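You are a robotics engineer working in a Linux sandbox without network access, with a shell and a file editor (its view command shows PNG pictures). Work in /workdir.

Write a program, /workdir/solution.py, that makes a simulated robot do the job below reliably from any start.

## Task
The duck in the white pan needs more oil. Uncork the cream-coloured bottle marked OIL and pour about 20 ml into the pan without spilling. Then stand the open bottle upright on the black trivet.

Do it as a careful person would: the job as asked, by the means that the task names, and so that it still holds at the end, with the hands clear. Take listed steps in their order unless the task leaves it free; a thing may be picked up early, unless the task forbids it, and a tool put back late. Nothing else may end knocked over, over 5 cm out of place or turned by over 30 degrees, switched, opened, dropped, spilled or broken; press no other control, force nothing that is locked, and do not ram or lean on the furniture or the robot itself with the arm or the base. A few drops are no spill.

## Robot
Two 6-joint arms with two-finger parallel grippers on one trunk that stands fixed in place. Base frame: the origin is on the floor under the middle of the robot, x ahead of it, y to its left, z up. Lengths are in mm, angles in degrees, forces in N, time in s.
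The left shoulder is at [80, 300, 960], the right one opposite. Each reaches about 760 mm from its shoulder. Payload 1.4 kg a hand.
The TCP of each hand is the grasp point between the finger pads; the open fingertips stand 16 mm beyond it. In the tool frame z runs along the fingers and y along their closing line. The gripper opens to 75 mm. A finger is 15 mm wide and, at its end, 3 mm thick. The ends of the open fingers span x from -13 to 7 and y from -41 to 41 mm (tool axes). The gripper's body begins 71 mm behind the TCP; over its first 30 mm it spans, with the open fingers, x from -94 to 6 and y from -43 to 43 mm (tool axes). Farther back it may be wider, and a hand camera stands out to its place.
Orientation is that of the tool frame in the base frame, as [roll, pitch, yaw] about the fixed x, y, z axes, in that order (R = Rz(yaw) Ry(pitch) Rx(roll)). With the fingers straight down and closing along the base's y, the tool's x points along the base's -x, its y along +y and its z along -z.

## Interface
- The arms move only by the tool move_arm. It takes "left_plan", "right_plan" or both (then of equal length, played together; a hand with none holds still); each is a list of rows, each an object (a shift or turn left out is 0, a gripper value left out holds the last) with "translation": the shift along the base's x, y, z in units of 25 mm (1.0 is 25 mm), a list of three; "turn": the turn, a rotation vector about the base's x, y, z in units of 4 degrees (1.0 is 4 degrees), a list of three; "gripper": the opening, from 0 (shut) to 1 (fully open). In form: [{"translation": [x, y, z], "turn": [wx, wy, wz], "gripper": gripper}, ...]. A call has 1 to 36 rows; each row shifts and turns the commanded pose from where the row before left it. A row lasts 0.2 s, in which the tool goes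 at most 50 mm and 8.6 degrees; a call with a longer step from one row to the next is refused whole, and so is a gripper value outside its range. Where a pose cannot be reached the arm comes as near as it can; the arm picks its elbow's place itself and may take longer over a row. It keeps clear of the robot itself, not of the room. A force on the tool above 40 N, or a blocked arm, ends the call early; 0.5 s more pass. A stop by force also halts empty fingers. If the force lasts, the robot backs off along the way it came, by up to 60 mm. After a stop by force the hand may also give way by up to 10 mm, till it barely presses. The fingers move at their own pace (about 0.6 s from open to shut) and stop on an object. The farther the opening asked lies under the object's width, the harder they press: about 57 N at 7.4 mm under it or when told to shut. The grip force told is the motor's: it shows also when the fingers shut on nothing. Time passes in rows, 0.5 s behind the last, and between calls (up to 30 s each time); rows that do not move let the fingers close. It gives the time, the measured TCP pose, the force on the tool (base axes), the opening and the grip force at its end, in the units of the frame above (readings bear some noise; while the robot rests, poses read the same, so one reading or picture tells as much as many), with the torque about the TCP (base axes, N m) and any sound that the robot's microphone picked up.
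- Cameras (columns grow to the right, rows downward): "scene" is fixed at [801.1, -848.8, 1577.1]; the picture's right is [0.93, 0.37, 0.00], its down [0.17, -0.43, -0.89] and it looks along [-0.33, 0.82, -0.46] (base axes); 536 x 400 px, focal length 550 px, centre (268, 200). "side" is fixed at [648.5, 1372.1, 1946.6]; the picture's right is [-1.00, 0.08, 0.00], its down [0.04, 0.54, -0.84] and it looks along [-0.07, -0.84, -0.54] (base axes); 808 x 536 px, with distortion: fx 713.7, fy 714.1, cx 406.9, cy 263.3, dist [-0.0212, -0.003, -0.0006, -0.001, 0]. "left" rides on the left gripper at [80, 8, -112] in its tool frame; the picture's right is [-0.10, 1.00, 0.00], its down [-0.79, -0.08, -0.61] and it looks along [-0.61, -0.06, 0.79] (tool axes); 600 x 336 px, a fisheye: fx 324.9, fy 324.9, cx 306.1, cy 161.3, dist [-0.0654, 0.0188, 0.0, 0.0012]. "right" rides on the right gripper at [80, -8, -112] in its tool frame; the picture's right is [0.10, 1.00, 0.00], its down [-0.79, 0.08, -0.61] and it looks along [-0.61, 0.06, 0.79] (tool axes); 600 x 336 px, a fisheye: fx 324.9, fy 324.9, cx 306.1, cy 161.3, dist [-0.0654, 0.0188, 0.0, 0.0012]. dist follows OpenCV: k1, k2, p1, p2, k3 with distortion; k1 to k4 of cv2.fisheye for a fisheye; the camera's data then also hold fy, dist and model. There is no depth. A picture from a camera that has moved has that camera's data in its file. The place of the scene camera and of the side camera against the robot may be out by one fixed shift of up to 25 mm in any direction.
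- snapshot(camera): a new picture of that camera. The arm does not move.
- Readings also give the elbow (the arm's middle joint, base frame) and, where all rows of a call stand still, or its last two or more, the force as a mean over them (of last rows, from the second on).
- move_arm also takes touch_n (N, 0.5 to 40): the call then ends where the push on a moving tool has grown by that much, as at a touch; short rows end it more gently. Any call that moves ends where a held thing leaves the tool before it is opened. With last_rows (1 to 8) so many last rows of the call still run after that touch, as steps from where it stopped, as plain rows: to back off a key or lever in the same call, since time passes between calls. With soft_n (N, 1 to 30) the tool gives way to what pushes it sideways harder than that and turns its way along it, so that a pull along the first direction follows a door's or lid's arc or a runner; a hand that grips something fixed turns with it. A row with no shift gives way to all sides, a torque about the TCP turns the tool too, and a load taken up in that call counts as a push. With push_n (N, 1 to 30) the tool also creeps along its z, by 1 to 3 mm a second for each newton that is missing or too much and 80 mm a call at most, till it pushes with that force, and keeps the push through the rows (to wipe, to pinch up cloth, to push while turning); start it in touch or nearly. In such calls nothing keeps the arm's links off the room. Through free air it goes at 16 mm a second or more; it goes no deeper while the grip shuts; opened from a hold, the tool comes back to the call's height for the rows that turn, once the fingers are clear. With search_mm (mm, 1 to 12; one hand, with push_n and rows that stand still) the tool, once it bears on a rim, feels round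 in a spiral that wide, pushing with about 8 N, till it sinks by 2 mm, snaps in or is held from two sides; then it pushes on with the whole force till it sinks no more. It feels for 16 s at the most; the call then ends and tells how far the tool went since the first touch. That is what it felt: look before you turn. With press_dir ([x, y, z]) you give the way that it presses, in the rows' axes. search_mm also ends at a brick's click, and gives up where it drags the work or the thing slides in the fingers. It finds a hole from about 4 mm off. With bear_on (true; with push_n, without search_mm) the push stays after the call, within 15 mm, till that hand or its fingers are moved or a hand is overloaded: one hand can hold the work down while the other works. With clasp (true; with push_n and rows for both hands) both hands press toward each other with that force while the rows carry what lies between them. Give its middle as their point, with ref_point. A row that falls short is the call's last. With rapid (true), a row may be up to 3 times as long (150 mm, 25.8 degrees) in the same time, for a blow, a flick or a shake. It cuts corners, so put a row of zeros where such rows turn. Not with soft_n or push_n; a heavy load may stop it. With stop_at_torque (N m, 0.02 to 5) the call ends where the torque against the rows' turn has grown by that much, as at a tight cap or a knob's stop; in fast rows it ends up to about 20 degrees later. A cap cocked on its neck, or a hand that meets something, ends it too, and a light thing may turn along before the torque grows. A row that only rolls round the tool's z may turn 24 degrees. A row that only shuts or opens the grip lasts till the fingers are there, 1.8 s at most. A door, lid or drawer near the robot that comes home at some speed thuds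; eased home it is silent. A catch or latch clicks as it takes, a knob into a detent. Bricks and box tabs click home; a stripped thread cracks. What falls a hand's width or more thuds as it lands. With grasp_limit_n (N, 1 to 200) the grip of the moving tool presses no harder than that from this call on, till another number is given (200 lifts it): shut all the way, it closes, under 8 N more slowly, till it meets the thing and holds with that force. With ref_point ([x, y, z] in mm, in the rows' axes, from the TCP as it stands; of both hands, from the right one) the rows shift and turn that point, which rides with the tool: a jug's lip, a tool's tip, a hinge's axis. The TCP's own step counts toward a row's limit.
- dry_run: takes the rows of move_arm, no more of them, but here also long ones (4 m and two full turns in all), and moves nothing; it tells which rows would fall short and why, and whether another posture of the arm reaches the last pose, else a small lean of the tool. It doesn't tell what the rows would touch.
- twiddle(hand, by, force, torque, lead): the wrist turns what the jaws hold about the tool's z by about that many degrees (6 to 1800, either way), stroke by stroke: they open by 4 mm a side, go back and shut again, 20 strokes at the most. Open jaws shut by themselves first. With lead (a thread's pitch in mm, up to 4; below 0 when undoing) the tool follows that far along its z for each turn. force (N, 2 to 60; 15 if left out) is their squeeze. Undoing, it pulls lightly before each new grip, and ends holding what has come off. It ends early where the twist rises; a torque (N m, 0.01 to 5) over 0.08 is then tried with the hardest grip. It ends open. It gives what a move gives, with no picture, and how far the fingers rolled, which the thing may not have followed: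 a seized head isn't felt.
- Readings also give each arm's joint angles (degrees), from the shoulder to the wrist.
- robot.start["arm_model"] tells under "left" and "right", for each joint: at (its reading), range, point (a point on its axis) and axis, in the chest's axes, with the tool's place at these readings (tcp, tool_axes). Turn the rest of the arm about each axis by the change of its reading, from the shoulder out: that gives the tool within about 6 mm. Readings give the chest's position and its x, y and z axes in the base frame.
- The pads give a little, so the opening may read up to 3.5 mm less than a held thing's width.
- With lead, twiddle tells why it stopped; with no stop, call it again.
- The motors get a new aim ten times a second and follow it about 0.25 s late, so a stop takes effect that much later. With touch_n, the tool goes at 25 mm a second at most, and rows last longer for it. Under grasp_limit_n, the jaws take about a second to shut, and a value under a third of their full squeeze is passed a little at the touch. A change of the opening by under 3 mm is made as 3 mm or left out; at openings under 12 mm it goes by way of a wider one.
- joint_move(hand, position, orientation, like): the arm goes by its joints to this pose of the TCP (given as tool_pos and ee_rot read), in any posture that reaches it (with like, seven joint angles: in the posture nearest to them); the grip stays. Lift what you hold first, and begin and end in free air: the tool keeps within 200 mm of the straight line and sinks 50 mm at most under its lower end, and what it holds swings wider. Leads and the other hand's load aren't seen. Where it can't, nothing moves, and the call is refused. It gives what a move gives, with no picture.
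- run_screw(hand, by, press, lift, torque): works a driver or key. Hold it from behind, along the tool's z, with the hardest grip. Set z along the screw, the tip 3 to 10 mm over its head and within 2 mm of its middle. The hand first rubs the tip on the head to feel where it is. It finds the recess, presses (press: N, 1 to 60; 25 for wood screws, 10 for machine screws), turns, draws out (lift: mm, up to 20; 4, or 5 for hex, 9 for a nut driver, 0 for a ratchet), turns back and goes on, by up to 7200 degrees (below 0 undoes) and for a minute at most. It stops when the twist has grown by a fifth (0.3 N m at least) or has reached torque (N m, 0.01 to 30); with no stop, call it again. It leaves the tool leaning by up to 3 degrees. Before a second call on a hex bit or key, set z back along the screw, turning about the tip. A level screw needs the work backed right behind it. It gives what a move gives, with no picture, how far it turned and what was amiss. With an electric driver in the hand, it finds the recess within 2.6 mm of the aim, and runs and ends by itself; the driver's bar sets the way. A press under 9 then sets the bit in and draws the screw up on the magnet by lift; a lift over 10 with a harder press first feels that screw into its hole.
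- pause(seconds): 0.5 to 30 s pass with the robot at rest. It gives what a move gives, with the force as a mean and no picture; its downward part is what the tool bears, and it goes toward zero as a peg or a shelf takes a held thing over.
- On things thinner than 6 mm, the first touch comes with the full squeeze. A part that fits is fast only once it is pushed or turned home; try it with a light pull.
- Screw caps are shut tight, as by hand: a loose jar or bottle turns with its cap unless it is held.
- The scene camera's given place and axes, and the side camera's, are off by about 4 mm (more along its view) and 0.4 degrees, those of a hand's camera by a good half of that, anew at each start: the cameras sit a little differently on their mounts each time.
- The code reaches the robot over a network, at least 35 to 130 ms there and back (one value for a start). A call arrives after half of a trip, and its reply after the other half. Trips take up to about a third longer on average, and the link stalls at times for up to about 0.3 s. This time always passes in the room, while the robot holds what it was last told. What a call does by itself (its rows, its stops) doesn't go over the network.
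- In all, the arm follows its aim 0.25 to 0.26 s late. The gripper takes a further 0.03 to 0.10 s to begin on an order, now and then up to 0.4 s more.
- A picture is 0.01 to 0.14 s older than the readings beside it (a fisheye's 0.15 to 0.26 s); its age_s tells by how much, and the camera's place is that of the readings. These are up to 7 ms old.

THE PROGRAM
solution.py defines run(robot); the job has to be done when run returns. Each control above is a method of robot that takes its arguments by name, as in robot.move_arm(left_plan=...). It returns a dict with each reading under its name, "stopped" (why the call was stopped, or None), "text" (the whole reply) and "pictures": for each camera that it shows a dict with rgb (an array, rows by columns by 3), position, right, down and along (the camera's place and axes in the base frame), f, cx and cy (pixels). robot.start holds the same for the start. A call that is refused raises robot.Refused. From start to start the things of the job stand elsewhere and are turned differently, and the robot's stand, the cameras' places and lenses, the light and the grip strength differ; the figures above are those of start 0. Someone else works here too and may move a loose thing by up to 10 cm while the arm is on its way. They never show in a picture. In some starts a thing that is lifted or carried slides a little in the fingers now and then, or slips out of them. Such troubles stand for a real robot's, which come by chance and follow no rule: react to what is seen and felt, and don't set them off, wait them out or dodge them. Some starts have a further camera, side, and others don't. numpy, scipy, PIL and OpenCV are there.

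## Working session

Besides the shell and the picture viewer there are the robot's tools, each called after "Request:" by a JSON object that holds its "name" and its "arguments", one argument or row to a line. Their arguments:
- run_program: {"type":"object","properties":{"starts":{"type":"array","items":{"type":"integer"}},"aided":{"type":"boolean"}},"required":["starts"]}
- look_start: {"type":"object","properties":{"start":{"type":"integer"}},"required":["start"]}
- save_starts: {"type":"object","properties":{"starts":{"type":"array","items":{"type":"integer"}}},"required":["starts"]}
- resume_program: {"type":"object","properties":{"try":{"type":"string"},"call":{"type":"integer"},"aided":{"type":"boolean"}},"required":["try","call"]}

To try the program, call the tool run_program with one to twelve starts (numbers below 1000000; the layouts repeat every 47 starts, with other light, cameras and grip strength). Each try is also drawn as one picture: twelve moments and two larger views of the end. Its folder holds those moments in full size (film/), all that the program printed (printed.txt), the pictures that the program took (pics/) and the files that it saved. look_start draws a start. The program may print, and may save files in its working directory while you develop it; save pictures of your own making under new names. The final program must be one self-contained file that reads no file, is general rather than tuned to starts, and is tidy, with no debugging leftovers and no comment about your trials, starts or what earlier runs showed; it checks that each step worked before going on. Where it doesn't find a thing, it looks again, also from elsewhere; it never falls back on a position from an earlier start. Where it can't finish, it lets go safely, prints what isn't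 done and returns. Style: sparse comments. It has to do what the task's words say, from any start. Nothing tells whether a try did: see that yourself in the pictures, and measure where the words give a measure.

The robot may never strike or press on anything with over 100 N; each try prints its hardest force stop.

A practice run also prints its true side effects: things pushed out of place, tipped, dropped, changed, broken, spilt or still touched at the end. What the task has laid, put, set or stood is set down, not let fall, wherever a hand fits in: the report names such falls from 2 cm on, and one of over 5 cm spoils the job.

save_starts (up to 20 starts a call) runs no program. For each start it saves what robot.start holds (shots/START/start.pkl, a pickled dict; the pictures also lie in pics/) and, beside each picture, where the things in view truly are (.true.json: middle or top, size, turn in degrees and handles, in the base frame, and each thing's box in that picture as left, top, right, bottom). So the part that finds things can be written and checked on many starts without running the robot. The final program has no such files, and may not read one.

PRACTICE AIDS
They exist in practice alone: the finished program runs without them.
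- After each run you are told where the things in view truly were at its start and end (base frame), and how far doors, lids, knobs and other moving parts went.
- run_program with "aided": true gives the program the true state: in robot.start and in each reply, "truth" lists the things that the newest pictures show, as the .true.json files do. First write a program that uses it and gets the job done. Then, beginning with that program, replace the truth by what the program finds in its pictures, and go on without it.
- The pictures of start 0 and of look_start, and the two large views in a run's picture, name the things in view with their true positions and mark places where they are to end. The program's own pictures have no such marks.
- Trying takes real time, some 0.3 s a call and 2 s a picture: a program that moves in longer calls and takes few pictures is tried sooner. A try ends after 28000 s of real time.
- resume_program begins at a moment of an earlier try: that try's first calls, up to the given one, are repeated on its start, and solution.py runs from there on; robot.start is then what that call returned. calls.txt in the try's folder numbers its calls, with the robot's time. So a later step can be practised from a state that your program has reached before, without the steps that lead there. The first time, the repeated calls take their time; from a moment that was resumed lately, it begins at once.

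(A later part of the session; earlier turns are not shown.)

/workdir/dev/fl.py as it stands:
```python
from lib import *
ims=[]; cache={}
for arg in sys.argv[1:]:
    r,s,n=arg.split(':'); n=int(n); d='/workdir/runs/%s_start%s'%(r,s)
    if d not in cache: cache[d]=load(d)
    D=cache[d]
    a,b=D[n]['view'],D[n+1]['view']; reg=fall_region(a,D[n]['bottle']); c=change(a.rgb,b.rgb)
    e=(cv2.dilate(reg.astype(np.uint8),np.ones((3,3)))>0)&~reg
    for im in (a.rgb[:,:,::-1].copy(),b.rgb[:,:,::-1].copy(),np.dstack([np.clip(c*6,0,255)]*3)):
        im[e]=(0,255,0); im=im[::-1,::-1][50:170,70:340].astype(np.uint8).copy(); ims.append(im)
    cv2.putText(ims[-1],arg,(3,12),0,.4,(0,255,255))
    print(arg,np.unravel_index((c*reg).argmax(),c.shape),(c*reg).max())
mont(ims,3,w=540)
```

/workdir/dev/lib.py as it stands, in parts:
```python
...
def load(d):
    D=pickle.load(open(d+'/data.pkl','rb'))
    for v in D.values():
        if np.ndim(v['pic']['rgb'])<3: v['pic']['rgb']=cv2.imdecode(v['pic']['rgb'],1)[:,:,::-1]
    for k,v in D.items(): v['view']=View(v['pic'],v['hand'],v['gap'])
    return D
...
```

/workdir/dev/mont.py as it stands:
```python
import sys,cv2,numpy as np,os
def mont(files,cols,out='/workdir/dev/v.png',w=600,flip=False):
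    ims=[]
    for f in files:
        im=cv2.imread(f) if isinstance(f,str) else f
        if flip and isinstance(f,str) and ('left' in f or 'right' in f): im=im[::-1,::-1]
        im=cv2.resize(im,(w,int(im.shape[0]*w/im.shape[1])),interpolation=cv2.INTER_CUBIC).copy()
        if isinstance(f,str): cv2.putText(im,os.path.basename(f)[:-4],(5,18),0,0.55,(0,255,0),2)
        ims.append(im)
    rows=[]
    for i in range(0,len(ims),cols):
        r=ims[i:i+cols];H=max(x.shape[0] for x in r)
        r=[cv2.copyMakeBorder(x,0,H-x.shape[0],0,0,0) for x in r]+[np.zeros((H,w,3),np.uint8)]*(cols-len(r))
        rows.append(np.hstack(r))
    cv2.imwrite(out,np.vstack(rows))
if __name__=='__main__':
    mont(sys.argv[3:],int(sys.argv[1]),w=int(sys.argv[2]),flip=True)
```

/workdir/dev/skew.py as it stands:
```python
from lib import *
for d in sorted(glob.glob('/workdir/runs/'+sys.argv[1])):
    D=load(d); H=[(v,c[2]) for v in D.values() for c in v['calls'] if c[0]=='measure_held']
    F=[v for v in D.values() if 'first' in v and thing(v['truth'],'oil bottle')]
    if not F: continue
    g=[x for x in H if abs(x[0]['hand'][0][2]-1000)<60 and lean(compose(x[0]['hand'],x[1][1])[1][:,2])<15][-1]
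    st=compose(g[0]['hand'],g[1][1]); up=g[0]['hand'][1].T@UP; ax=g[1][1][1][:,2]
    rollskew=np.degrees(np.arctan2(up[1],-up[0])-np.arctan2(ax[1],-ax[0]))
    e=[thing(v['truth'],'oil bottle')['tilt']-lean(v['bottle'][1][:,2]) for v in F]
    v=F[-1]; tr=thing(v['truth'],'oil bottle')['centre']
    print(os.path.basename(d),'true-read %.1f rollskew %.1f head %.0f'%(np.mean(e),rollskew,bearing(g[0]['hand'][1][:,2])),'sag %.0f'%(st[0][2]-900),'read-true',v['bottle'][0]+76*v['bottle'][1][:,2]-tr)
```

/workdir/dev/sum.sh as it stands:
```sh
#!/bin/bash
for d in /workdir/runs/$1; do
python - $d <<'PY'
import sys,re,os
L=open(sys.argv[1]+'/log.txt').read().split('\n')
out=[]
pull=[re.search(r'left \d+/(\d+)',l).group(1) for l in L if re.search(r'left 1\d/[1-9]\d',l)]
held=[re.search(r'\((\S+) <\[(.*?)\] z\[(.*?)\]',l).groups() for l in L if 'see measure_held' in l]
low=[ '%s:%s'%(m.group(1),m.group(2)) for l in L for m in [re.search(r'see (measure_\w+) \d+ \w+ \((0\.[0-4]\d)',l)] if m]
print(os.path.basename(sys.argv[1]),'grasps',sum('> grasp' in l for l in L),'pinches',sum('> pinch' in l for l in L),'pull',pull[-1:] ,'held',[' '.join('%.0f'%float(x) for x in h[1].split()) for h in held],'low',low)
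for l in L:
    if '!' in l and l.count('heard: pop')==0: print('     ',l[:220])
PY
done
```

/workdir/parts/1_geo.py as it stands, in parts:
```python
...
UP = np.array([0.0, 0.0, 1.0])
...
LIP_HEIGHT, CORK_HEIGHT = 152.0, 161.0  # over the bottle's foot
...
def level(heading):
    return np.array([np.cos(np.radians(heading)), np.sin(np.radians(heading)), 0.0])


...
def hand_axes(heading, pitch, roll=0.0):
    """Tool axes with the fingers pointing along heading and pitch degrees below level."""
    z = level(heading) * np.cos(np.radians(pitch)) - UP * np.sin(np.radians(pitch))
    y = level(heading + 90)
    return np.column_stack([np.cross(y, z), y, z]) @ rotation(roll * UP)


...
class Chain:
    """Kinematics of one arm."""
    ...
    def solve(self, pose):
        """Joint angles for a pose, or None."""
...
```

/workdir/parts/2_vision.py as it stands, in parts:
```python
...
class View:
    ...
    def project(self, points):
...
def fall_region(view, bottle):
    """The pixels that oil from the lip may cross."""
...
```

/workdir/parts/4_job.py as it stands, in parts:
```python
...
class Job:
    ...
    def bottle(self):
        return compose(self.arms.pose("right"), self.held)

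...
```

Request:
{"name": "run_program", "arguments": {
  "starts": [0,6,7,11],
  "aided": true
}}

```text
start 0: the program ran to its end; ended at 167 s after 261 calls; force stops 0; side effects: oil tipped; oil is still touched; picture: runs/032_start0/film.png
truly, at the start (base frame, mm): oil bottle middle [420.0, -154.0, 976.0], turned 37.0 degrees; shallow casserole pan middle [770.0, -60.0, 934.0], turned -90.0 degrees; trivet top [430.0, 206.0, 918.0], turned -119.0 degrees; trivet middle [430.0, 206.0, 909.0], turned -119.0 degrees; cork stopper middle [420.0, -154.0, 1055.0], turned 37.0 degrees; hob power key middle [624.0, 60.0, 905.0], slid to -0.0 (shut 0.0, open 2.0); top drawer unit drawer middle [640.0, 400.0, 777.0], slid to 0.0 (shut 0.0, open 635.0); slotted turner middle [758.0, 267.0, 916.0], turned -2.0 degrees; steel mixing bowl middle [715.0, 450.0, 950.0], turned -90.0 degrees; minus key middle [624.0, 15.0, 905.0], slid to -0.0 (shut 0.0, open 2.0)
truly, at the end (base frame, mm): oil bottle middle [769.0, -148.0, 1024.0], turned 27.0 degrees; shallow casserole pan middle [770.0, -60.0, 934.0], turned -90.0 degrees; trivet top [430.0, 206.0, 918.0], turned -119.0 degrees; duck piece middle [760.0, -149.0, 925.0], turned -90.0 degrees; duck piece middle [728.0, -144.0, 922.0], turned -90.0 degrees; duck piece middle [704.0, -158.0, 924.0], turned -90.0 degrees; duck piece middle [761.0, -120.0, 918.0], turned -90.0 degrees; duck piece middle [720.0, -168.0, 921.0], turned -90.0 degrees; duck piece middle [704.0, -120.0, 920.0], turned -90.0 degrees; duck piece middle [774.0, -174.0, 924.0], turned -90.0 degrees; duck piece middle [792.0, -150.0, 919.0], turned -90.0 degrees; duck piece middle [788.0, -105.0, 924.0], turned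 -90.0 degrees; duck piece middle [766.0, -92.0, 922.0], turned -90.0 degrees; duck piece middle [690.0, -104.0, 923.0], turned -90.0 degrees; duck piece middle [680.0, -140.0, 921.0], turned -90.0 degrees; duck piece middle [806.0, -118.0, 923.0], turned -90.0 degrees
truly, parts that move: hob power key slides from 0 (shut) to 2 (open) mm: -0 at the start, -0 to -0 on the way, -0 at the end; top drawer unit drawer slides from 0 (shut) to 635 (open) mm: 0 at the start, 0 to 0 on the way, 0 at the end; minus key slides from 0 (shut) to 2 (open) mm: -0 at the start, -0 to -0 on the way, -0 at the end; right zone key slides from 0 (shut) to 2 (open) mm: -0 at the start, -0 to -0 on the way, -0 at the end; middle zone key slides from 0 (shut) to 2 (open) mm: -0 at the start, -0 to -0 on the way, -0 at the end; left zone key slides from 0 (shut) to 2 (open) mm: -0 at the start, -0 to -0 on the way, -0 at the end; plus key slides from 0 (shut) to 2 (open) mm: -0 at the start, -0 to -0 on the way, -0 at the end

start 6: the program ran to its end; ended at 174 s after 246 calls; force stops 0; side effects: oil tipped; oil is still touched; picture: runs/032_start6/film.png
truly, at the start (base frame, mm): oil bottle middle [397.0, -158.0, 976.0], turned -64.0 degrees; shallow casserole pan middle [770.0, -60.0, 934.0], turned -90.0 degrees; trivet top [426.0, 28.0, 918.0], turned 129.0 degrees; trivet middle [426.0, 28.0, 909.0], turned 129.0 degrees; cork stopper middle [397.0, -158.0, 1055.0], turned -64.0 degrees; hob power key middle [624.0, 60.0, 905.0], slid to -0.0 (shut 0.0, open 2.0); top drawer unit drawer middle [640.0, 400.0, 777.0], slid to 0.0 (shut 0.0, open 635.0); slotted turner middle [758.0, 267.0, 916.0], turned -2.0 degrees; steel mixing bowl middle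 [715.0, 450.0, 950.0], turned -90.0 degrees; minus key middle [624.0, 15.0, 905.0], slid to -0.0 (shut 0.0, open 2.0)
truly, at the end (base frame, mm): oil bottle middle [763.0, -155.0, 1022.0], turned 11.0 degrees; shallow casserole pan middle [770.0, -60.0, 934.0], turned -90.0 degrees; trivet top [426.0, 28.0, 918.0], turned 129.0 degrees; duck piece middle [760.0, -149.0, 925.0], turned -90.0 degrees; duck piece middle [728.0, -144.0, 922.0], turned -90.0 degrees; duck piece middle [761.0, -120.0, 918.0], turned -90.0 degrees; duck piece middle [704.0, -158.0, 924.0], turned -90.0 degrees; duck piece middle [720.0, -168.0, 921.0], turned -90.0 degrees; duck piece middle [704.0, -120.0, 920.0], turned -90.0 degrees; duck piece middle [774.0, -174.0, 924.0], turned -90.0 degrees; duck piece middle [792.0, -150.0, 919.0], turned -90.0 degrees; duck piece middle [788.0, -105.0, 924.0], turned -90.0 degrees; duck piece middle [766.0, -92.0, 922.0], turned -90.0 degrees; duck piece middle [806.0, -118.0, 923.0], turned -90.0 degrees; duck piece middle [690.0, -104.0, 923.0], turned -90.0 degrees; duck piece middle [680.0, -140.0, 921.0], turned -90.0 degrees
truly, parts that move: hob power key slides from 0 (shut) to 2 (open) mm: -0 at the start, -0 to -0 on the way, -0 at the end; top drawer unit drawer slides from 0 (shut) to 635 (open) mm: 0 at the start, 0 to 0 on the way, 0 at the end; minus key slides from 0 (shut) to 2 (open) mm: -0 at the start, -0 to -0 on the way, -0 at the end; right zone key slides from 0 (shut) to 2 (open) mm: -0 at the start, -0 to -0 on the way, -0 at the end; middle zone key slides from 0 (shut) to 2 (open) mm: -0 at the start, -0 to -0 on the way, -0 at the end; left zone key slides from 0 (shut) to 2 (open) mm: -0 at the start, -0 to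 -0 on the way, -0 at the end; plus key slides from 0 (shut) to 2 (open) mm: -0 at the start, -0 to -0 on the way, -0 at the end

start 7: the program ran to its end; ended at 121 s after 94 calls; force stops 0; side effects: none; picture: runs/032_start7/film.png
truly, at the start (base frame, mm): oil bottle middle [422.0, -183.0, 976.0], turned 53.0 degrees; shallow casserole pan middle [820.0, -210.0, 934.0], turned -90.0 degrees; trivet top [482.0, 28.0, 918.0], turned -110.0 degrees; cork stopper middle [422.0, -183.0, 1055.0], turned 53.0 degrees; trivet middle [482.0, 28.0, 909.0], turned -110.0 degrees; middle zone key middle [674.0, -295.0, 905.0], slid to -0.0 (shut 0.0, open 2.0); right zone key middle [674.0, -350.0, 905.0], slid to -0.0 (shut 0.0, open 2.0); left zone key middle [674.0, -240.0, 905.0], slid to -0.0 (shut 0.0, open 2.0); plus key middle [674.0, -175.0, 905.0], slid to -0.0 (shut 0.0, open 2.0); minus key middle [674.0, -135.0, 905.0], slid to -0.0 (shut 0.0, open 2.0); top drawer unit drawer middle [690.0, 250.0, 777.0], slid to 0.0 (shut 0.0, open 635.0); duck piece middle [715.0, -236.0, 921.0], turned -90.0 degrees; hob power key middle [674.0, -90.0, 905.0], slid to -0.0 (shut 0.0, open 2.0); duck piece middle [730.0, -290.0, 921.0], turned -90.0 degrees; top pan drawer unit pan drawer middle [689.0, -450.0, 776.0], slid to 0.0 (shut 0.0, open 635.0); duck piece middle [735.0, -207.0, 919.0], turned -90.0 degrees
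truly, at the end (base frame, mm): oil bottle middle [433.0, -182.0, 976.0], turned 17.0 degrees; shallow casserole pan middle [820.0, -210.0, 934.0], turned -90.0 degrees; trivet top [482.0, 28.0, 918.0], turned -110.0 degrees; cork stopper middle [497.0, 225.0, 913.0], turned 166.0 degrees; trivet middle [482.0, 28.0, 909.0], turned -110.0 degrees; left zone key middle [674.0, -240.0, 905.0], slid to -0.0 (shut 0.0, open 2.0); minus key middle [674.0, -135.0, 905.0], slid to -0.0 (shut 0.0, open 2.0); middle zone key middle [674.0, -295.0, 905.0], slid to -0.0 (shut 0.0, open 2.0); hob power key middle [674.0, -90.0, 905.0], slid to -0.0 (shut 0.0, open 2.0); right zone key middle [674.0, -350.0, 905.0], slid to -0.0 (shut 0.0, open 2.0); duck piece middle [715.0, -236.0, 921.0], turned -90.0 degrees; duck piece middle [718.0, -146.0, 924.0], turned -90.0 degrees; duck piece middle [735.0, -207.0, 919.0], turned -90.0 degrees; duck piece middle [730.0, -290.0, 921.0], turned -90.0 degrees; duck piece middle [741.0, -144.0, 920.0], turned -90.0 degrees; duck piece middle [740.0, -254.0, 923.0], turned -90.0 degrees
truly, parts that move: middle zone key slides from 0 (shut) to 2 (open) mm: -0 at the start, -0 to -0 on the way, -0 at the end; right zone key slides from 0 (shut) to 2 (open) mm: -0 at the start, -0 to -0 on the way, -0 at the end; left zone key slides from 0 (shut) to 2 (open) mm: -0 at the start, -0 to -0 on the way, -0 at the end; plus key slides from 0 (shut) to 2 (open) mm: -0 at the start, -0 to -0 on the way, -0 at the end; minus key slides from 0 (shut) to 2 (open) mm: -0 at the start, -0 to -0 on the way, -0 at the end; top drawer unit drawer slides from 0 (shut) to 635 (open) mm: 0 at the start, 0 to 0 on the way, 0 at the end; hob power key slides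 from 0 (shut) to 2 (open) mm: -0 at the start, -0 to -0 on the way, -0 at the end; top pan drawer unit pan drawer slides from 0 (shut) to 635 (open) mm: 0 at the start, 0 to 0 on the way, 0 at the end
Not done: pour the oil, stand the bottle on the trivet (a hand did not get where it should).

start 11: the program ran to its end; ended at 171 s after 252 calls; force stops 1, the hardest at 40 N; side effects: oil tipped; oil is still touched; picture: runs/032_start11/film.png
truly, at the start (base frame, mm): oil bottle middle [402.0, -116.0, 976.0], turned -17.0 degrees; shallow casserole pan middle [770.0, -160.0, 934.0], turned -90.0 degrees; trivet top [435.0, 53.0, 918.0], turned 162.0 degrees; trivet middle [435.0, 53.0, 909.0], turned 162.0 degrees; cork stopper middle [402.0, -116.0, 1055.0], turned -17.0 degrees; steel mixing bowl middle [715.0, 350.0, 950.0], turned -90.0 degrees; top drawer unit drawer middle [640.0, 300.0, 777.0], slid to 0.0 (shut 0.0, open 635.0); right zone key middle [624.0, -300.0, 905.0], slid to -0.0 (shut 0.0, open 2.0)
truly, at the end (base frame, mm): oil bottle middle [754.0, -249.0, 1028.0], turned 23.0 degrees; shallow casserole pan middle [770.0, -160.0, 934.0], turned -90.0 degrees; trivet top [435.0, 53.0, 918.0], turned 162.0 degrees; duck piece middle [760.0, -249.0, 925.0], turned -90.0 degrees; duck piece middle [728.0, -244.0, 922.0], turned -90.0 degrees; duck piece middle [704.0, -258.0, 924.0], turned -90.0 degrees; duck piece middle [761.0, -220.0, 918.0], turned -90.0 degrees; duck piece middle [704.0, -220.0, 920.0], turned -90.0 degrees; duck piece middle [720.0, -268.0, 921.0], turned -90.0 degrees; duck piece middle [690.0, -204.0, 923.0], turned -90.0 degrees; duck piece middle [766.0, -192.0, 922.0],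 turned -90.0 degrees; duck piece middle [680.0, -240.0, 921.0], turned -90.0 degrees; duck piece middle [774.0, -274.0, 924.0], turned -90.0 degrees; duck piece middle [788.0, -205.0, 924.0], turned -90.0 degrees; duck piece middle [792.0, -250.0, 919.0], turned -90.0 degrees; duck piece middle [709.0, -173.0, 918.0], turned -90.0 degrees
truly, parts that move: top drawer unit drawer slides from 0 (shut) to 635 (open) mm: 0 at the start, 0 to 0 on the way, 0 at the end; right zone key slides from 0 (shut) to 2 (open) mm: -0 at the start, -0 to -0 on the way, -0 at the end; left zone key slides from 0 (shut) to 2 (open) mm: -0 at the start, -0 to -0 on the way, -0 at the end; plus key slides from 0 (shut) to 2 (open) mm: -0 at the start, -0 to -0 on the way, -0 at the end; middle zone key slides from 0 (shut) to 2 (open) mm: -0 at the start, -0 to -0 on the way, -0 at the end; minus key slides from 0 (shut) to 2 (open) mm: -0 at the start, -0 to -0 on the way, -0 at the end; hob power key slides from 0 (shut) to 2 (open) mm: -0 at the start, -0 to -0 on the way, -0 at the end
```

```bash
cd /workdir; dev/sum.sh '032*'; for s in 0 6 11; do echo S$s; grep flicker runs/032_start$s/log.txt | sed 's/ t [0-9. ]* tilt/ tilt/' | tail -7 | cut -c1-130; grep "find_pan" runs/032_start$s/log.txt | grep see | cut -c1-100; done; grep -A14 "> find_pan" runs/032_start7/log.txt | cut -c1-150 | head -30; cd dev; python skew.py '032*'
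```

```text
032_start0 grasps 1 pinches 1 pull ['18'] held ['94 -3 20', '94 -4 28', '91 -3 31'] low ['measure_held:0.48', 'measure_held:0.49']
032_start11 grasps 1 pinches 1 pull ['30'] held ['95 3 18', '91 5 18', '92 4 31'] low ['measure_corked:0.47', 'measure_held:0.43', 'measure_held:0.42']
        70.6    ! stopped in row 7 (left hand): the force on the tool passed its limit at 40 N (the readings are from after the stop); the commanded pose is now the measured one ['stopped in row 7 (left hand): the force on the
032_start6 grasps 1 pinches 2 pull ['16'] held ['97 -2 23', '97 -1 23', '95 0 33', '96 -0 32'] low ['measure_close:0.43', 'measure_close:0.46', 'measure_held:0.44', 'measure_held:0.46']
        51.6    ! stopped in row 6 (left hand): the held thing left the tool; the commanded pose is now the measured one ['stopped in row 6 (left hand): the held thing left the tool; the commanded pose is now the measured one'
032_start7 grasps 1 pinches 1 pull ['26'] held ['96 1 21', '95 1 21', '96 1 24'] low []
        98.5    ! None ['right hand out of reach, approached as far as the arm can: row 13 (row 13: the arm is stretched; short by 9.0 mm and 1.0 degrees)']
       101.2    ! None ['right hand out of reach, approached as far as the arm can: row 3 (row 3: the arm is stretched; short by 7.0 mm and 0.0 degrees)']
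       102.1    ! None ['right hand out of reach, approached as far as the arm can: row 2 (row 2: the arm is stretched; short by 8.0 mm and 1.0 degrees)']
S0
 156.9   flicker 141 tilt 86.5 [2, 1, 2] true [769.0, -149.0, 1026.0] 87 read [ 774.7 -155.4 1017.4]
 158.7   flicker 145 tilt 87.3 [2, 1, 2] true [769.0, -149.0, 1027.0] 88 read [ 775.  -154.5 1018.9]
 160.5   flicker 149 tilt 87.6 [1, 1, 1] true [769.0, -149.0, 1027.0] 88 read [ 774.5 -154.8 1018.3]
 162.2   flicker 153 tilt 88.1 [8, 5, 2] true [769.0, -149.0, 1026.0] 89 read [ 775.  -155.6 1017.6]
 164.0   flicker 157 tilt 88.3 [46, 18, 11] true [769.0, -149.0, 1026.0] 89 read [ 774.7 -155.1 1017.7]
 164.0   flicker 161 tilt 88.3 [16, 8, 14] true [769.0, -149.0, 1026.0] 89 read [ 774.7 -155.1 1017.7]
 166.5   flicker 165 tilt 89.1 [16, 14, 8] true [769.0, -148.0, 1024.0] 90 read [ 774.4 -154.5 1016.5]
   0.0   see find_pan 0 scene (0.923 [774.1 -72.  963. ]) true [770.0, -60.0, 934.0] -90.0 0
   0.0   see find_pan 1 side (0.885 [780.3 -40.1 963. ]) true [770.0, -60.0, 934.0] -90.0 0
  89.9   see find_pan 17 scene (0.926 [774.1 -71.9 963. ]) true [770.0, -60.0, 934.0] -90.0 0
  89.9   see find_pan 18 side (0.888 [779.9 -40.2 963. ]) true [770.0, -60.0, 934.0] -90.0 0
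  94.1   see find_pan 19 scene (0.779 [775.2 -75.5 963. ]) true [770.0, -60.0, 934.0] -90.0 0
  94.1   see find_pan 20 side (0.889 [780.4 -39.8 963. ]) true [770.0, -60.0, 934.0] -90.0 0
S6
 164.9   flicker 116 tilt 85.1 [2, 2, 2] true [762.0, -156.0, 1022.0] 83 read [ 751.4 -154.1 1045.4]
 166.6   flicker 120 tilt 85.6 [2, 2, 2] true [763.0, -156.0, 1022.0] 83 read [ 751.5 -154.2 1045.8]
 168.2   flicker 124 tilt 85.8 [2, 3, 2] true [762.0, -156.0, 1022.0] 83 read [ 751.5 -154.1 1045.6]
 170.0   flicker 128 tilt 86.4 [6, 5, 5] true [763.0, -156.0, 1022.0] 84 read [ 751.5 -153.9 1045.4]
 171.6   flicker 132 tilt 86.9 [13, 19, 5] true [763.0, -156.0, 1022.0] 84 read [ 751.5 -153.9 1045.7]
 171.6   flicker 136 tilt 86.9 [12, 10, 3] true [763.0, -156.0, 1022.0] 84 read [ 751.5 -153.9 1045.7]
 173.8   flicker 140 tilt 87.4 [14, 14, 13] true [763.0, -155.0, 1022.0] 85 read [ 751.7 -153.1 1046. ]
   0.0   see find_pan 0 scene (0.888 [757.7 -52.2 963. ]) true [770.0, -60.0, 934.0] -90.0 0
   0.0   see find_pan 1 side (0.969 [755.3 -55.  963. ]) true [770.0, -60.0, 934.0] -90.0 0
 108.2   see find_pan 20 scene (0.890 [757.7 -52.5 963. ]) true [770.0, -60.0, 934.0] -90.0 0
 108.2   see find_pan 21 side (0.953 [756.4 -55.  963. ]) true [770.0, -60.0, 934.0] -90.0 0
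 112.3   see find_pan 22 scene (0.843 [757.2 -53.5 963. ]) true [770.0, -60.0, 934.0] -90.0 0
 112.3   see find_pan 23 side (0.862 [758.8 -55.4 963. ]) true [770.0, -60.0, 934.0] -90.0 0
S11
 162.1   flicker 128 tilt 86.5 [2, 2, 2] true [754.0, -250.0, 1026.0] 86 read [ 748.5 -247.9 1025.6]
 163.6   flicker 132 tilt 86.9 [2, 3, 3] true [754.0, -250.0, 1026.0] 86 read [ 748.5 -248.1 1026.2]
 165.2   flicker 136 tilt 87.5 [1, 1, 2] true [754.0, -249.0, 1026.0] 87 read [ 749.1 -248.  1026.7]
 166.8   flicker 140 tilt 87.9 [3, 9, 10] true [754.0, -249.0, 1027.0] 87 read [ 748.9 -246.8 1026.4]
 168.4   flicker 144 tilt 88.5 [22, 10, 32] true [754.0, -249.0, 1027.0] 88 read [ 749.1 -247.6 1027.3]
 168.4   flicker 148 tilt 88.5 [8, 14, 16] true [754.0, -249.0, 1027.0] 88 read [ 749.1 -247.6 1027.3]
 170.5   flicker 152 tilt 88.7 [10, 12, 5] true [754.0, -249.0, 1028.0] 88 read [ 749.  -247.5 1027.7]
   0.0   see find_pan 0 scene (0.964 [ 765.2 -153.7  963. ]) true [770.0, -160.0, 934.0] -90.0 0
   0.0   see find_pan 1 side (0.945 [ 770.7 -144.2  963. ]) true [770.0, -160.0, 934.0] -90.0 0
 102.5   see find_pan 16 scene (0.962 [ 765.2 -153.4  963. ]) true [770.0, -160.0, 934.0] -90.0 0
 102.5   see find_pan 17 side (0.936 [ 772.  -144.2  963. ]) true [770.0, -160.0, 934.0] -90.0 0
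 106.5   see find_pan 18 scene (0.763 [ 767.9 -152.6  963. ]) true [770.0, -160.0, 934.0] -90.0 0
 106.5   see find_pan 19 side (0.889 [ 772.3 -143.6  963. ]) true [770.0, -160.0, 934.0] -90.0 0
  94.3 > find_pan
  94.3   see find_pan 16 scene (0.849 [ 813.  -193.4  963. ]) true [820.0, -210.0, 934.0] -90.0 0
  94.3   see find_pan 17 side (0.925 [ 813.8 -213.6  963. ]) true [820.0, -210.0, 934.0] -90.0 0
  94.3 < find_pan None
  98.5    ! None ['right hand out of reach, approached as far as the arm can: row 13 (row 13: the arm is stretched; short by 9.0 mm and 1.0 degrees)']
  98.5      right 13/1 [ 764.5 -273.7 1118.2] head 3 pitch 9.6 gap 42.8 F [-9.6, 0.1, -4.4] q [ 2. 59. 20. 21. 89. -7.]
  98.5 > find_pan
  98.5   see find_pan 18 scene (0.799 [ 812.6 -192.8  963. ]) true [820.0, -210.0, 934.0] -90.0 0
  98.5   see find_pan 19 side (0.763 [ 814.2 -215.8  963. ]) true [820.0, -210.0, 934.0] -90.0 0
  98.5 < find_pan None
 100.0      right 4/1 [ 774.4 -279.9 1080.3] head 2 pitch 12.4 gap 42.8 F [1.4, 0.1, -2.4] q [ 2. 64. 16. 22. 90. -5.]
 101.2    ! None ['right hand out of reach, approached as far as the arm can: row 3 (row 3: the arm is stretched; short by 7.0 mm and 0.0 degrees)']
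 101.2      right 4/1 [ 776.7 -279.9 1060.8] head 2 pitch 14.3 gap 42.8 F [2.8, 1.2, -5.7] q [ 2. 67. 14. 24. 90. -5.]
 102.1    ! None ['right hand out of reach, approached as far as the arm can: row 2 (row 2: the arm is stretched; short by 8.0 mm and 1.0 degrees)']
 102.1      right 5/1 [ 772.1 -280.7 1109.6] head 2 pitch 9.0 gap 42.8 F [0.7, 1.2, -3.5] q [ 2. 64. 13. 22. 90. -5.]
 103.2      right 3/1 [ 771.2 -281.3 1122.4] head 1 pitch 7.1 gap 42.8 F [-8.1, -0.2, -3.4] q [ 2. 60. 20. 17. 90. -5.]
 103.2 > let_go
 103.2 > stand_on_counter
 106.4      right 13/1 [ 420.4 -183.8 1106.4] head 17 pitch 12.4 gap 42.8 F [4.1, -1.5, -0.5] q [ 20. -27. 129.  -0.  93.  -5.]
 108.1      right 6/1 [ 414.7 -180.7 1029.3] head 17 pitch 11.7 gap 42.8 F [0.0, -0.7, 0.2] q [ 20. -25. 147. -20.  93.  -5.]
 109.1      right 2/1 [ 417.4 -178.7 1027. ] head 17 pitch 11.2 gap 42.8 F [-0.3, -0.1, -0.5] q [ 21. -24. 147. -22.  93.  -5.]
032_start0 true-read 0.5 rollskew 1.8 head 36 sag -15 read-true [ 5.4 -6.5 -7.5]
032_start11 true-read -0.5 rollskew -0.7 head -17 sag -0 read-true [-5.   1.5 -0.3]
032_start6 true-read -2.4 rollskew -1.5 head 28 sag 16 read-true [-11.3   1.9  24. ]
```

```bash
cd /workdir/dev; sed -i 's/c\*6,0,255/c*16,0,255/' fl.py; python fl.py 032:0:153 032:0:158 032:6:128 032:6:133 032:11:141 032:11:145
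```

```text
032:0:153 (np.int64(228), np.int64(318)) 8.910599583821346
032:0:158 (np.int64(232), np.int64(308)) 18.7066347992647
032:6:128 (np.int64(238), np.int64(323)) 6.962149888401452
032:6:133 (np.int64(204), np.int64(471)) 19.54004770942175
032:11:141 (np.int64(230), np.int64(330)) 9.096560637017815
032:11:145 (np.int64(219), np.int64(467)) 10.771953848269723
```

View /workdir/dev/v.png

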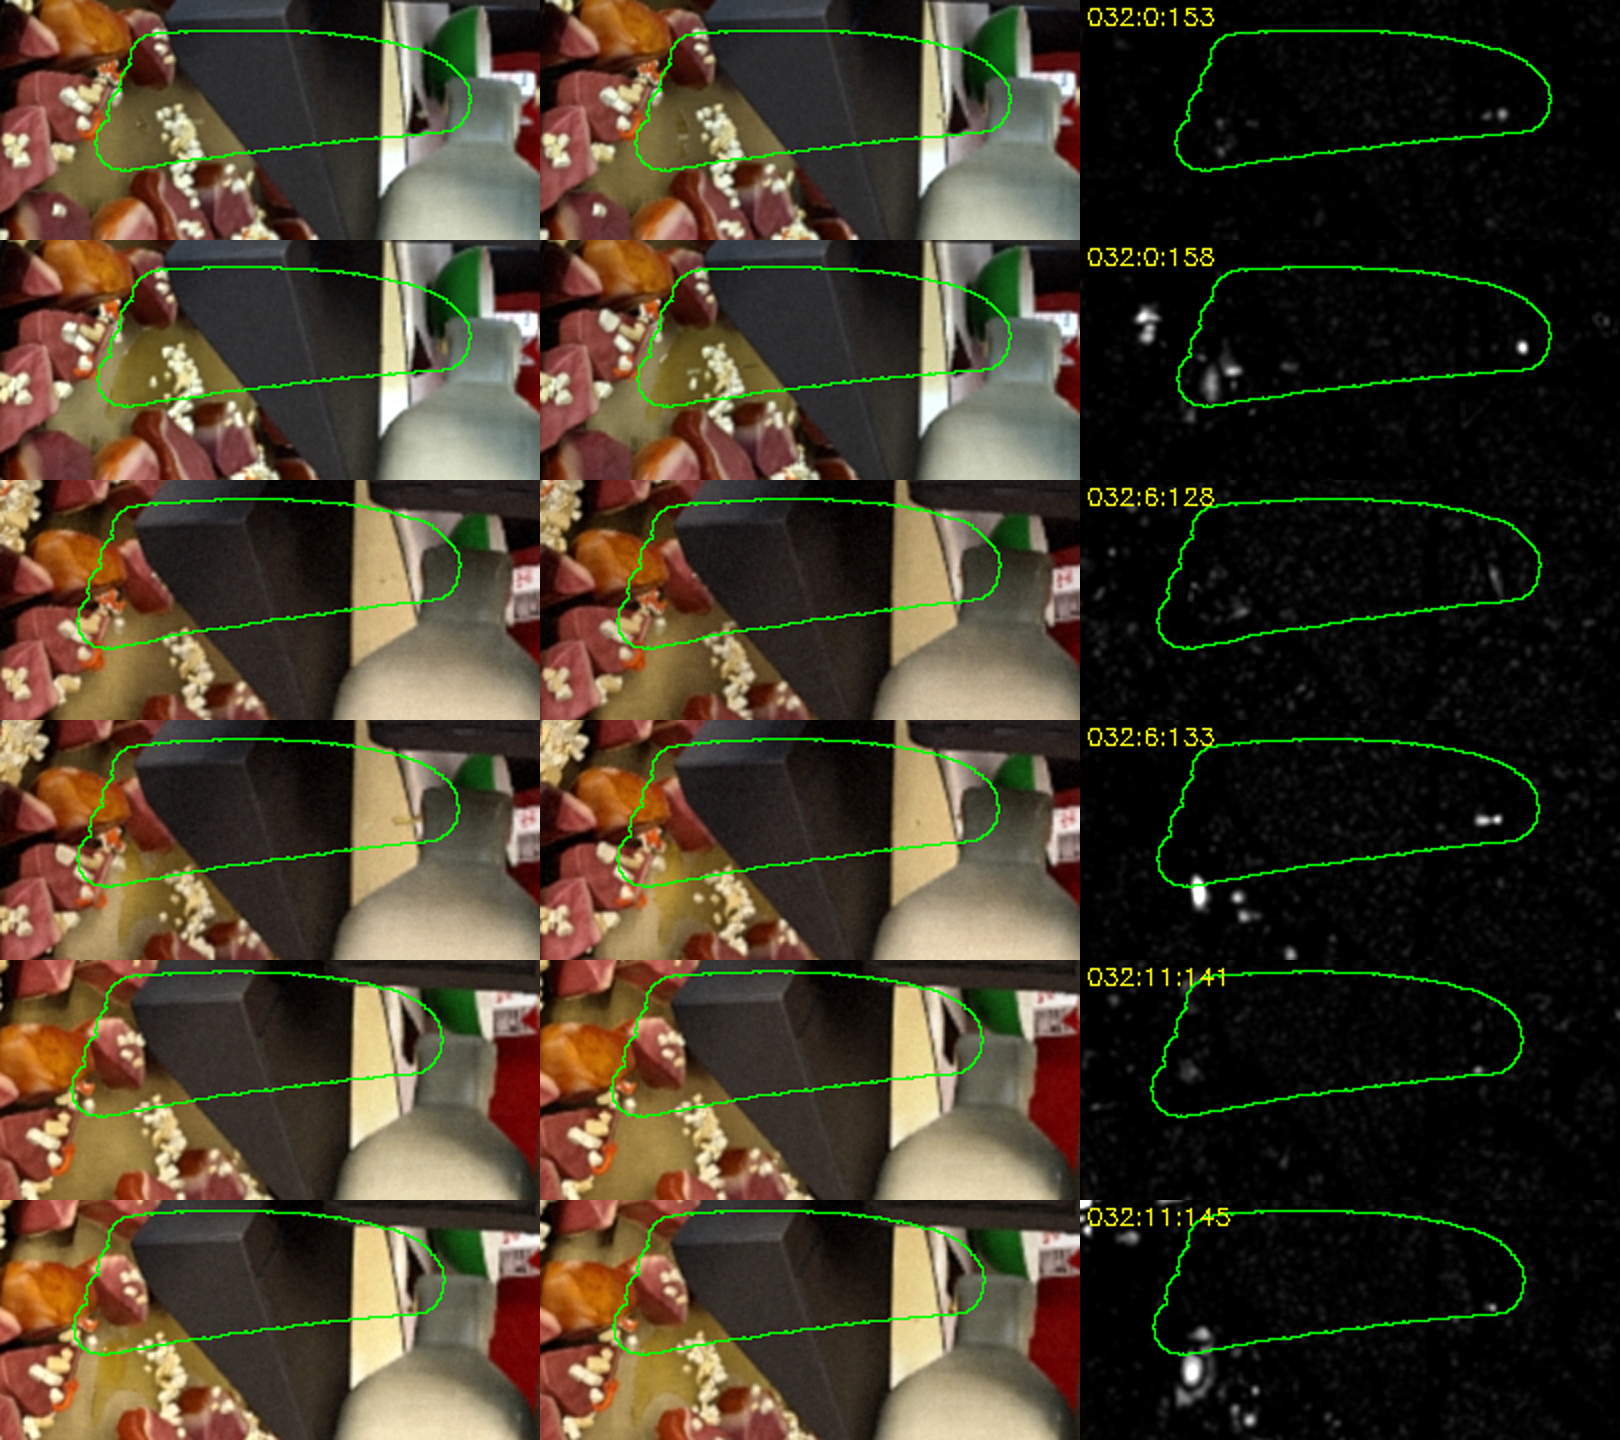

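```bash
cd /workdir/dev; cat > fs.py <<'E'
from lib import *
from itertools import combinations
def region2(view,bottle):
    m=fall_region(view,bottle).astype(np.uint8)
    axis = bottle[1][:, 2]; lip = bottle[0] + LIP_HEIGHT * axis
    ring=np.array([lip-115*UP+45*level(a) for a in range(0,360,30)])
    cv2.fillPoly(m,[np.round(view.project(ring)).astype(np.int32)],1)
    return m>0
def feats(first,second):
    dark, bright = sorted((cv2.GaussianBlur(rgb, (0, 0), 0.7) for rgb in (first, second)), key=np.mean)
    levels = [np.percentile(rgb[::3, ::3], np.linspace(0, 100, 41), axis=(0, 1)) for rgb in (dark, bright)]
    dark = np.dstack([np.interp(dark[..., c], levels[0][:, c], levels[1][:, c]) for c in range(3)]).astype(np.float32)
    M=np.array([[1/3,1/3,1/3],[.5,.5,-1]],np.float32).T
    dark,bright=dark@M,bright@M
    kernel = np.ones((3, 3), np.uint8)
    outside = [np.maximum(a - cv2.dilate(b, kernel), cv2.erode(b, kernel) - a) for a, b in ((dark, bright), (bright, dark))]
    return cv2.blur(np.maximum(np.maximum(*outside), 0), (3, 3))
for d in sorted(sum([glob.glob('/workdir/runs/'+g) for g in sys.argv[1:]],[])):
    D=load(d); out=[]
    for f in sorted({v['first'] for v in D.values() if 'first' in v}):
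        V=[v['view'] for v in D.values() if v.get('first')==f]; reg=fall_region(V[0],D[f]['bottle']); r2=region2(V[0],D[f]['bottle'])
        P=list(combinations(range(len(V)),2)); C={p:feats(V[p[0]].rgb,V[p[1]].rgb) for p in P}
        cons=[p for p in P if p[1]-p[0]==1]
        out.append([np.median([C[p][reg][:,1].max() for p in cons]),np.median([C[p][r2][:,1].max() for p in cons]),np.mean([C[p][r2][:,1].max() for p in P]),np.median([C[p][r2][:,1].max() for p in P]),np.median([C[p][r2][:,0].max() for p in P]),np.mean([C[p][r2][:,0].max() for p in P])])
    if len(out)<10: continue
    out=np.array(out); k=9 if '031' in d else 6; q=out[:-k]; n=np.median(q,0); print(d,'noise',n,'worst',q.max(0)/n); print((out[-k:][:6]/n).T)
E
python fs.py '032*' '031_start[25]'
```

```text
/workdir/runs/031_start2 noise [2.4 2.5 2.6 2.5 4.3 4.3] worst [2.6 2.5 2.  2.4 3.5 3.4]
[[ 0.9  0.9 13.6 18.6 13.6 14.6]
 [ 1.   0.9 13.  17.8 13.1 14. ]
 [ 0.9  1.  11.9 16.1 12.7 13.5]
 [ 1.   1.  12.8 16.5 14.1 14.8]
 [ 0.9  0.9  9.8 13.7  9.4 12. ]
 [ 0.9  0.9  9.9 14.1 10.6 11.8]]
/workdir/runs/031_start5 noise [0.9 1.5 1.5 1.5 2.1 2.1] worst [1.8 1.9 1.4 1.7 3.4 4.3]
[[ 0.9  1.6 25.1 68.2 70.9 36.6]
 [ 1.4  1.  15.  40.9 42.5 24.9]
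 [ 1.4  0.9 14.9 38.5 33.9 27.6]
 [ 1.4  0.9 13.9 39.5 33.8 26.4]
 [ 0.8  0.7 18.  44.4 46.3 30.4]
 [ 0.9  0.7 18.6 43.2 46.6 31.6]]
/workdir/runs/032_start0 noise [2.1 2.1 2.6 2.5 4.  4.2] worst [3.  3.  2.6 2.7 8.  5.6]
[[ 1.   0.8  2.7  8.8  6.6  6.6]
 [ 1.   0.8  2.7  8.8  6.6  6.6]
 [ 0.8  0.7  2.9 13.5  5.6  5. ]
 [ 0.8  0.7  3.6 14.7  6.1  5.3]
 [ 0.8  1.   9.  31.  17.5  8.5]
 [ 0.9  1.   8.3 26.1 15.6  7.9]]
/workdir/runs/032_start11 noise [2.2 2.3 2.5 2.4 3.8 3.9] worst [1.3 1.6 1.9 1.9 2.  1.8]
[[ 1.5  0.9  4.1 10.3  6.6  4.8]
 [ 1.4  0.8  3.9 16.4  7.   8.3]
 [ 1.1  0.9  3.5 17.   6.8  6.1]
 [ 1.1  0.9  4.  18.4  7.3  6.3]
 [ 1.   1.   5.5 22.9  9.7 11.1]
 [ 1.   1.   5.2 20.4  8.9 10.3]]
/workdir/runs/032_start6 noise [2.6 2.6 2.7 2.7 4.6 4.7] worst [1.6 1.7 5.4 5.2 9.2 9.6]
[[ 1.   0.9  2.3  5.1  4.1  5.5]
 [ 1.   1.1  2.3  5.   4.9  5.4]
 [ 1.   1.   2.5  8.8  4.6  5.1]
 [ 1.   1.   2.6 11.4  5.3  5.3]
 [ 1.   1.  10.3 19.8 11.2 10.1]
 [ 0.9  1.   9.1 18.6 10.2  9.2]]
```

```bash
cd /workdir; for s in 0 6 11; do echo S$s; grep flicker runs/032_start$s/log.txt | sed 's/.*flicker \([0-9]*\).* tilt \([0-9.]*\) \(\[[0-9, ]*\]\).*/\1:\2\3/' | tr -d ' ' | tr '\n' ' '; echo; done; grep flicker runs/031_start2/log.txt | sed 's/.*flicker \([0-9]*\).* tilt \([0-9.]*\) \(\[[0-9, ]*\]\).*/\1:\2\3/' | tr -d ' ' | tr '\n' ' ' | cut -c1-600; python - <<'E'
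exec(open('/workdir/parts/1_geo.py').read())
import pickle
st=pickle.load(open('/workdir/shots/7/start.pkl','rb')); c=Chain(st,'right'); print(c.points,c.tool[0])
for z in (1020,1050,1080,1110,1140,1170):
    print(z,[ (r,round(c.solve((c.shoulder*[1,1,0]+[r,0,z],hand_axes(0,10)))[2])) for r in range(660,740,10) if c.solve((c.shoulder*[1,1,0]+[r,0,z],hand_axes(0,10))) is not None])
E
```

```text
S0
21:72.9[6,1,2] 25:73.1[4,4,3] 29:73.5[3,2,1] 33:73.8[2,3,1] 37:74.2[2,2,4] 41:74.9[1,4,1] 45:75.2[2,1,2] 49:75.8[4,3,3] 53:76.1[6,6,1] 57:76.5[1,3,1] 61:77.3[2,3,2] 65:77.6[1,1,1] 69:78.1[1,3,1] 73:78.5[1,1,2] 77:79.2[6,3,3] 81:79.4[1,2,3] 85:79.9[3,3,1] 89:80.4[1,4,1] 93:80.8[1,2,1] 97:81.7[1,1,1] 101:82.0[1,2,1] 105:82.5[1,1,1] 109:82.8[1,1,1] 113:83.2[1,1,1] 117:83.9[3,1,3] 121:84.2[1,3,1] 125:84.7[1,1,2] 129:85.3[1,1,1] 133:85.6[2,4,1] 137:86.3[5,1,3] 141:86.5[2,1,2] 145:87.3[2,1,2] 149:87.6[1,1,1] 153:88.1[8,5,2] 157:88.3[46,18,11] 161:88.3[16,8,14] 165:89.1[16,14,8] 
S6
24:75.1[2,2,2] 28:75.2[2,2,2] 32:75.5[2,3,2] 36:75.8[3,2,2] 40:76.1[2,2,2] 44:76.6[2,2,2] 48:77.2[2,2,2] 52:77.6[2,2,2] 56:78.1[2,2,3] 60:78.6[3,2,3] 64:78.9[2,1,2] 68:79.5[2,2,2] 72:79.7[4,3,2] 76:80.2[2,2,2] 80:80.8[2,2,2] 84:81.3[2,2,2] 88:81.7[2,2,2] 92:82.2[3,2,3] 96:82.8[3,2,2] 100:83.3[23,4,3] 104:83.4[2,3,3] 108:84.1[2,2,2] 112:84.7[2,2,2] 116:85.1[2,2,2] 120:85.6[2,2,2] 124:85.8[2,3,2] 128:86.4[6,5,5] 132:86.9[13,19,5] 136:86.9[12,10,3] 140:87.4[14,14,13] 
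S11
20:74.5[2,2,1] 24:74.5[2,2,2] 28:74.8[3,2,1] 32:75.2[2,1,2] 36:75.6[2,2,1] 40:76.4[2,2,2] 44:76.8[5,2,2] 48:77.1[2,1,1] 52:77.5[2,1,1] 56:78.0[1,2,2] 60:78.4[2,2,3] 64:79.0[2,1,1] 68:79.4[2,2,1] 72:79.8[2,2,2] 76:80.5[2,2,2] 80:81.1[2,2,2] 84:81.6[2,2,1] 88:81.6[2,2,2] 92:82.3[2,2,2] 96:82.9[2,2,2] 100:83.0[2,2,2] 104:83.7[1,2,1] 108:84.2[7,2,2] 112:84.4[1,2,2] 116:85.4[2,2,4] 120:85.6[2,2,2] 124:85.9[2,3,1] 128:86.5[2,2,2] 132:86.9[2,3,3] 136:87.5[1,1,2] 140:87.9[3,9,10] 144:88.5[22,10,32] 148:88.5[8,14,16] 152:88.7[10,12,5] 
14:64.3[4,4,4] 18:65.1[4,20,4] 22:65.2[5,16,4] 26:66.0[17,5,4] 30:66.1[4,9,5] 34:66.9[13,4,7] 38:67.3[5,4,5] 42:67.6[15,4,5] 46:68.3[10,10,3] 50:68.6[3,3,10] 54:69.0[4,4,5] 58:69.8[5,4,4] 62:70.0[5,17,5] 66:70.5[4,7,4] 70:70.9[13,5,4] 74:71.6[22,6,8] 78:71.8[4,4,7] 82:72.4[5,4,5] 86:72.6[4,4,4] 90:73.3[4,5,5] 94:74.0[4,5,4] 98:74.2[4,4,4] 102:74.8[7,4,4] 106:75.1[5,4,5] 110:75.7[5,5,4] 114:76.1[6,20,4] 118:76.8[5,4,4] 122:77.0[4,4,4] 126:77.6[4,4,5] 130:78.2[5,4,5] 134:78.4[5,4,3] 138:79.1[4,4,5] 142:79.3[5,5,6] 146:80.0[4,4,5] 150:80.6[4,4,4] 154:80.7[4,5,4] 158:81.2[4,4,3] 162:81.9[5,4,4] 16
[[  60.  -300.1  919. ]
 [  80.  -300.1  959.9]
 [ 116.3 -300.1 1221.4]
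 [ 349.4 -300.4 1125. ]
 [ 389.4 -300.4 1051.3]
 [ 350.1 -300.6 1015.7]] [ 307.  -301.3  884.4]
1020 [(660, 79), (670, 75), (680, 70), (690, 66), (700, 61), (710, 55), (720, 49), (730, 40)]
1050 [(660, 74), (670, 70), (680, 65), (690, 60), (700, 55), (710, 48), (720, 40), (730, 29)]
1080 [(660, 68), (670, 64), (680, 59), (690, 53), (700, 47), (710, 38), (720, 25)]
1110 [(660, 61), (670, 56), (680, 50), (690, 43), (700, 34)]
1140 [(660, 51), (670, 45), (680, 37), (690, 24)]
1170 [(660, 37), (670, 24)]
```

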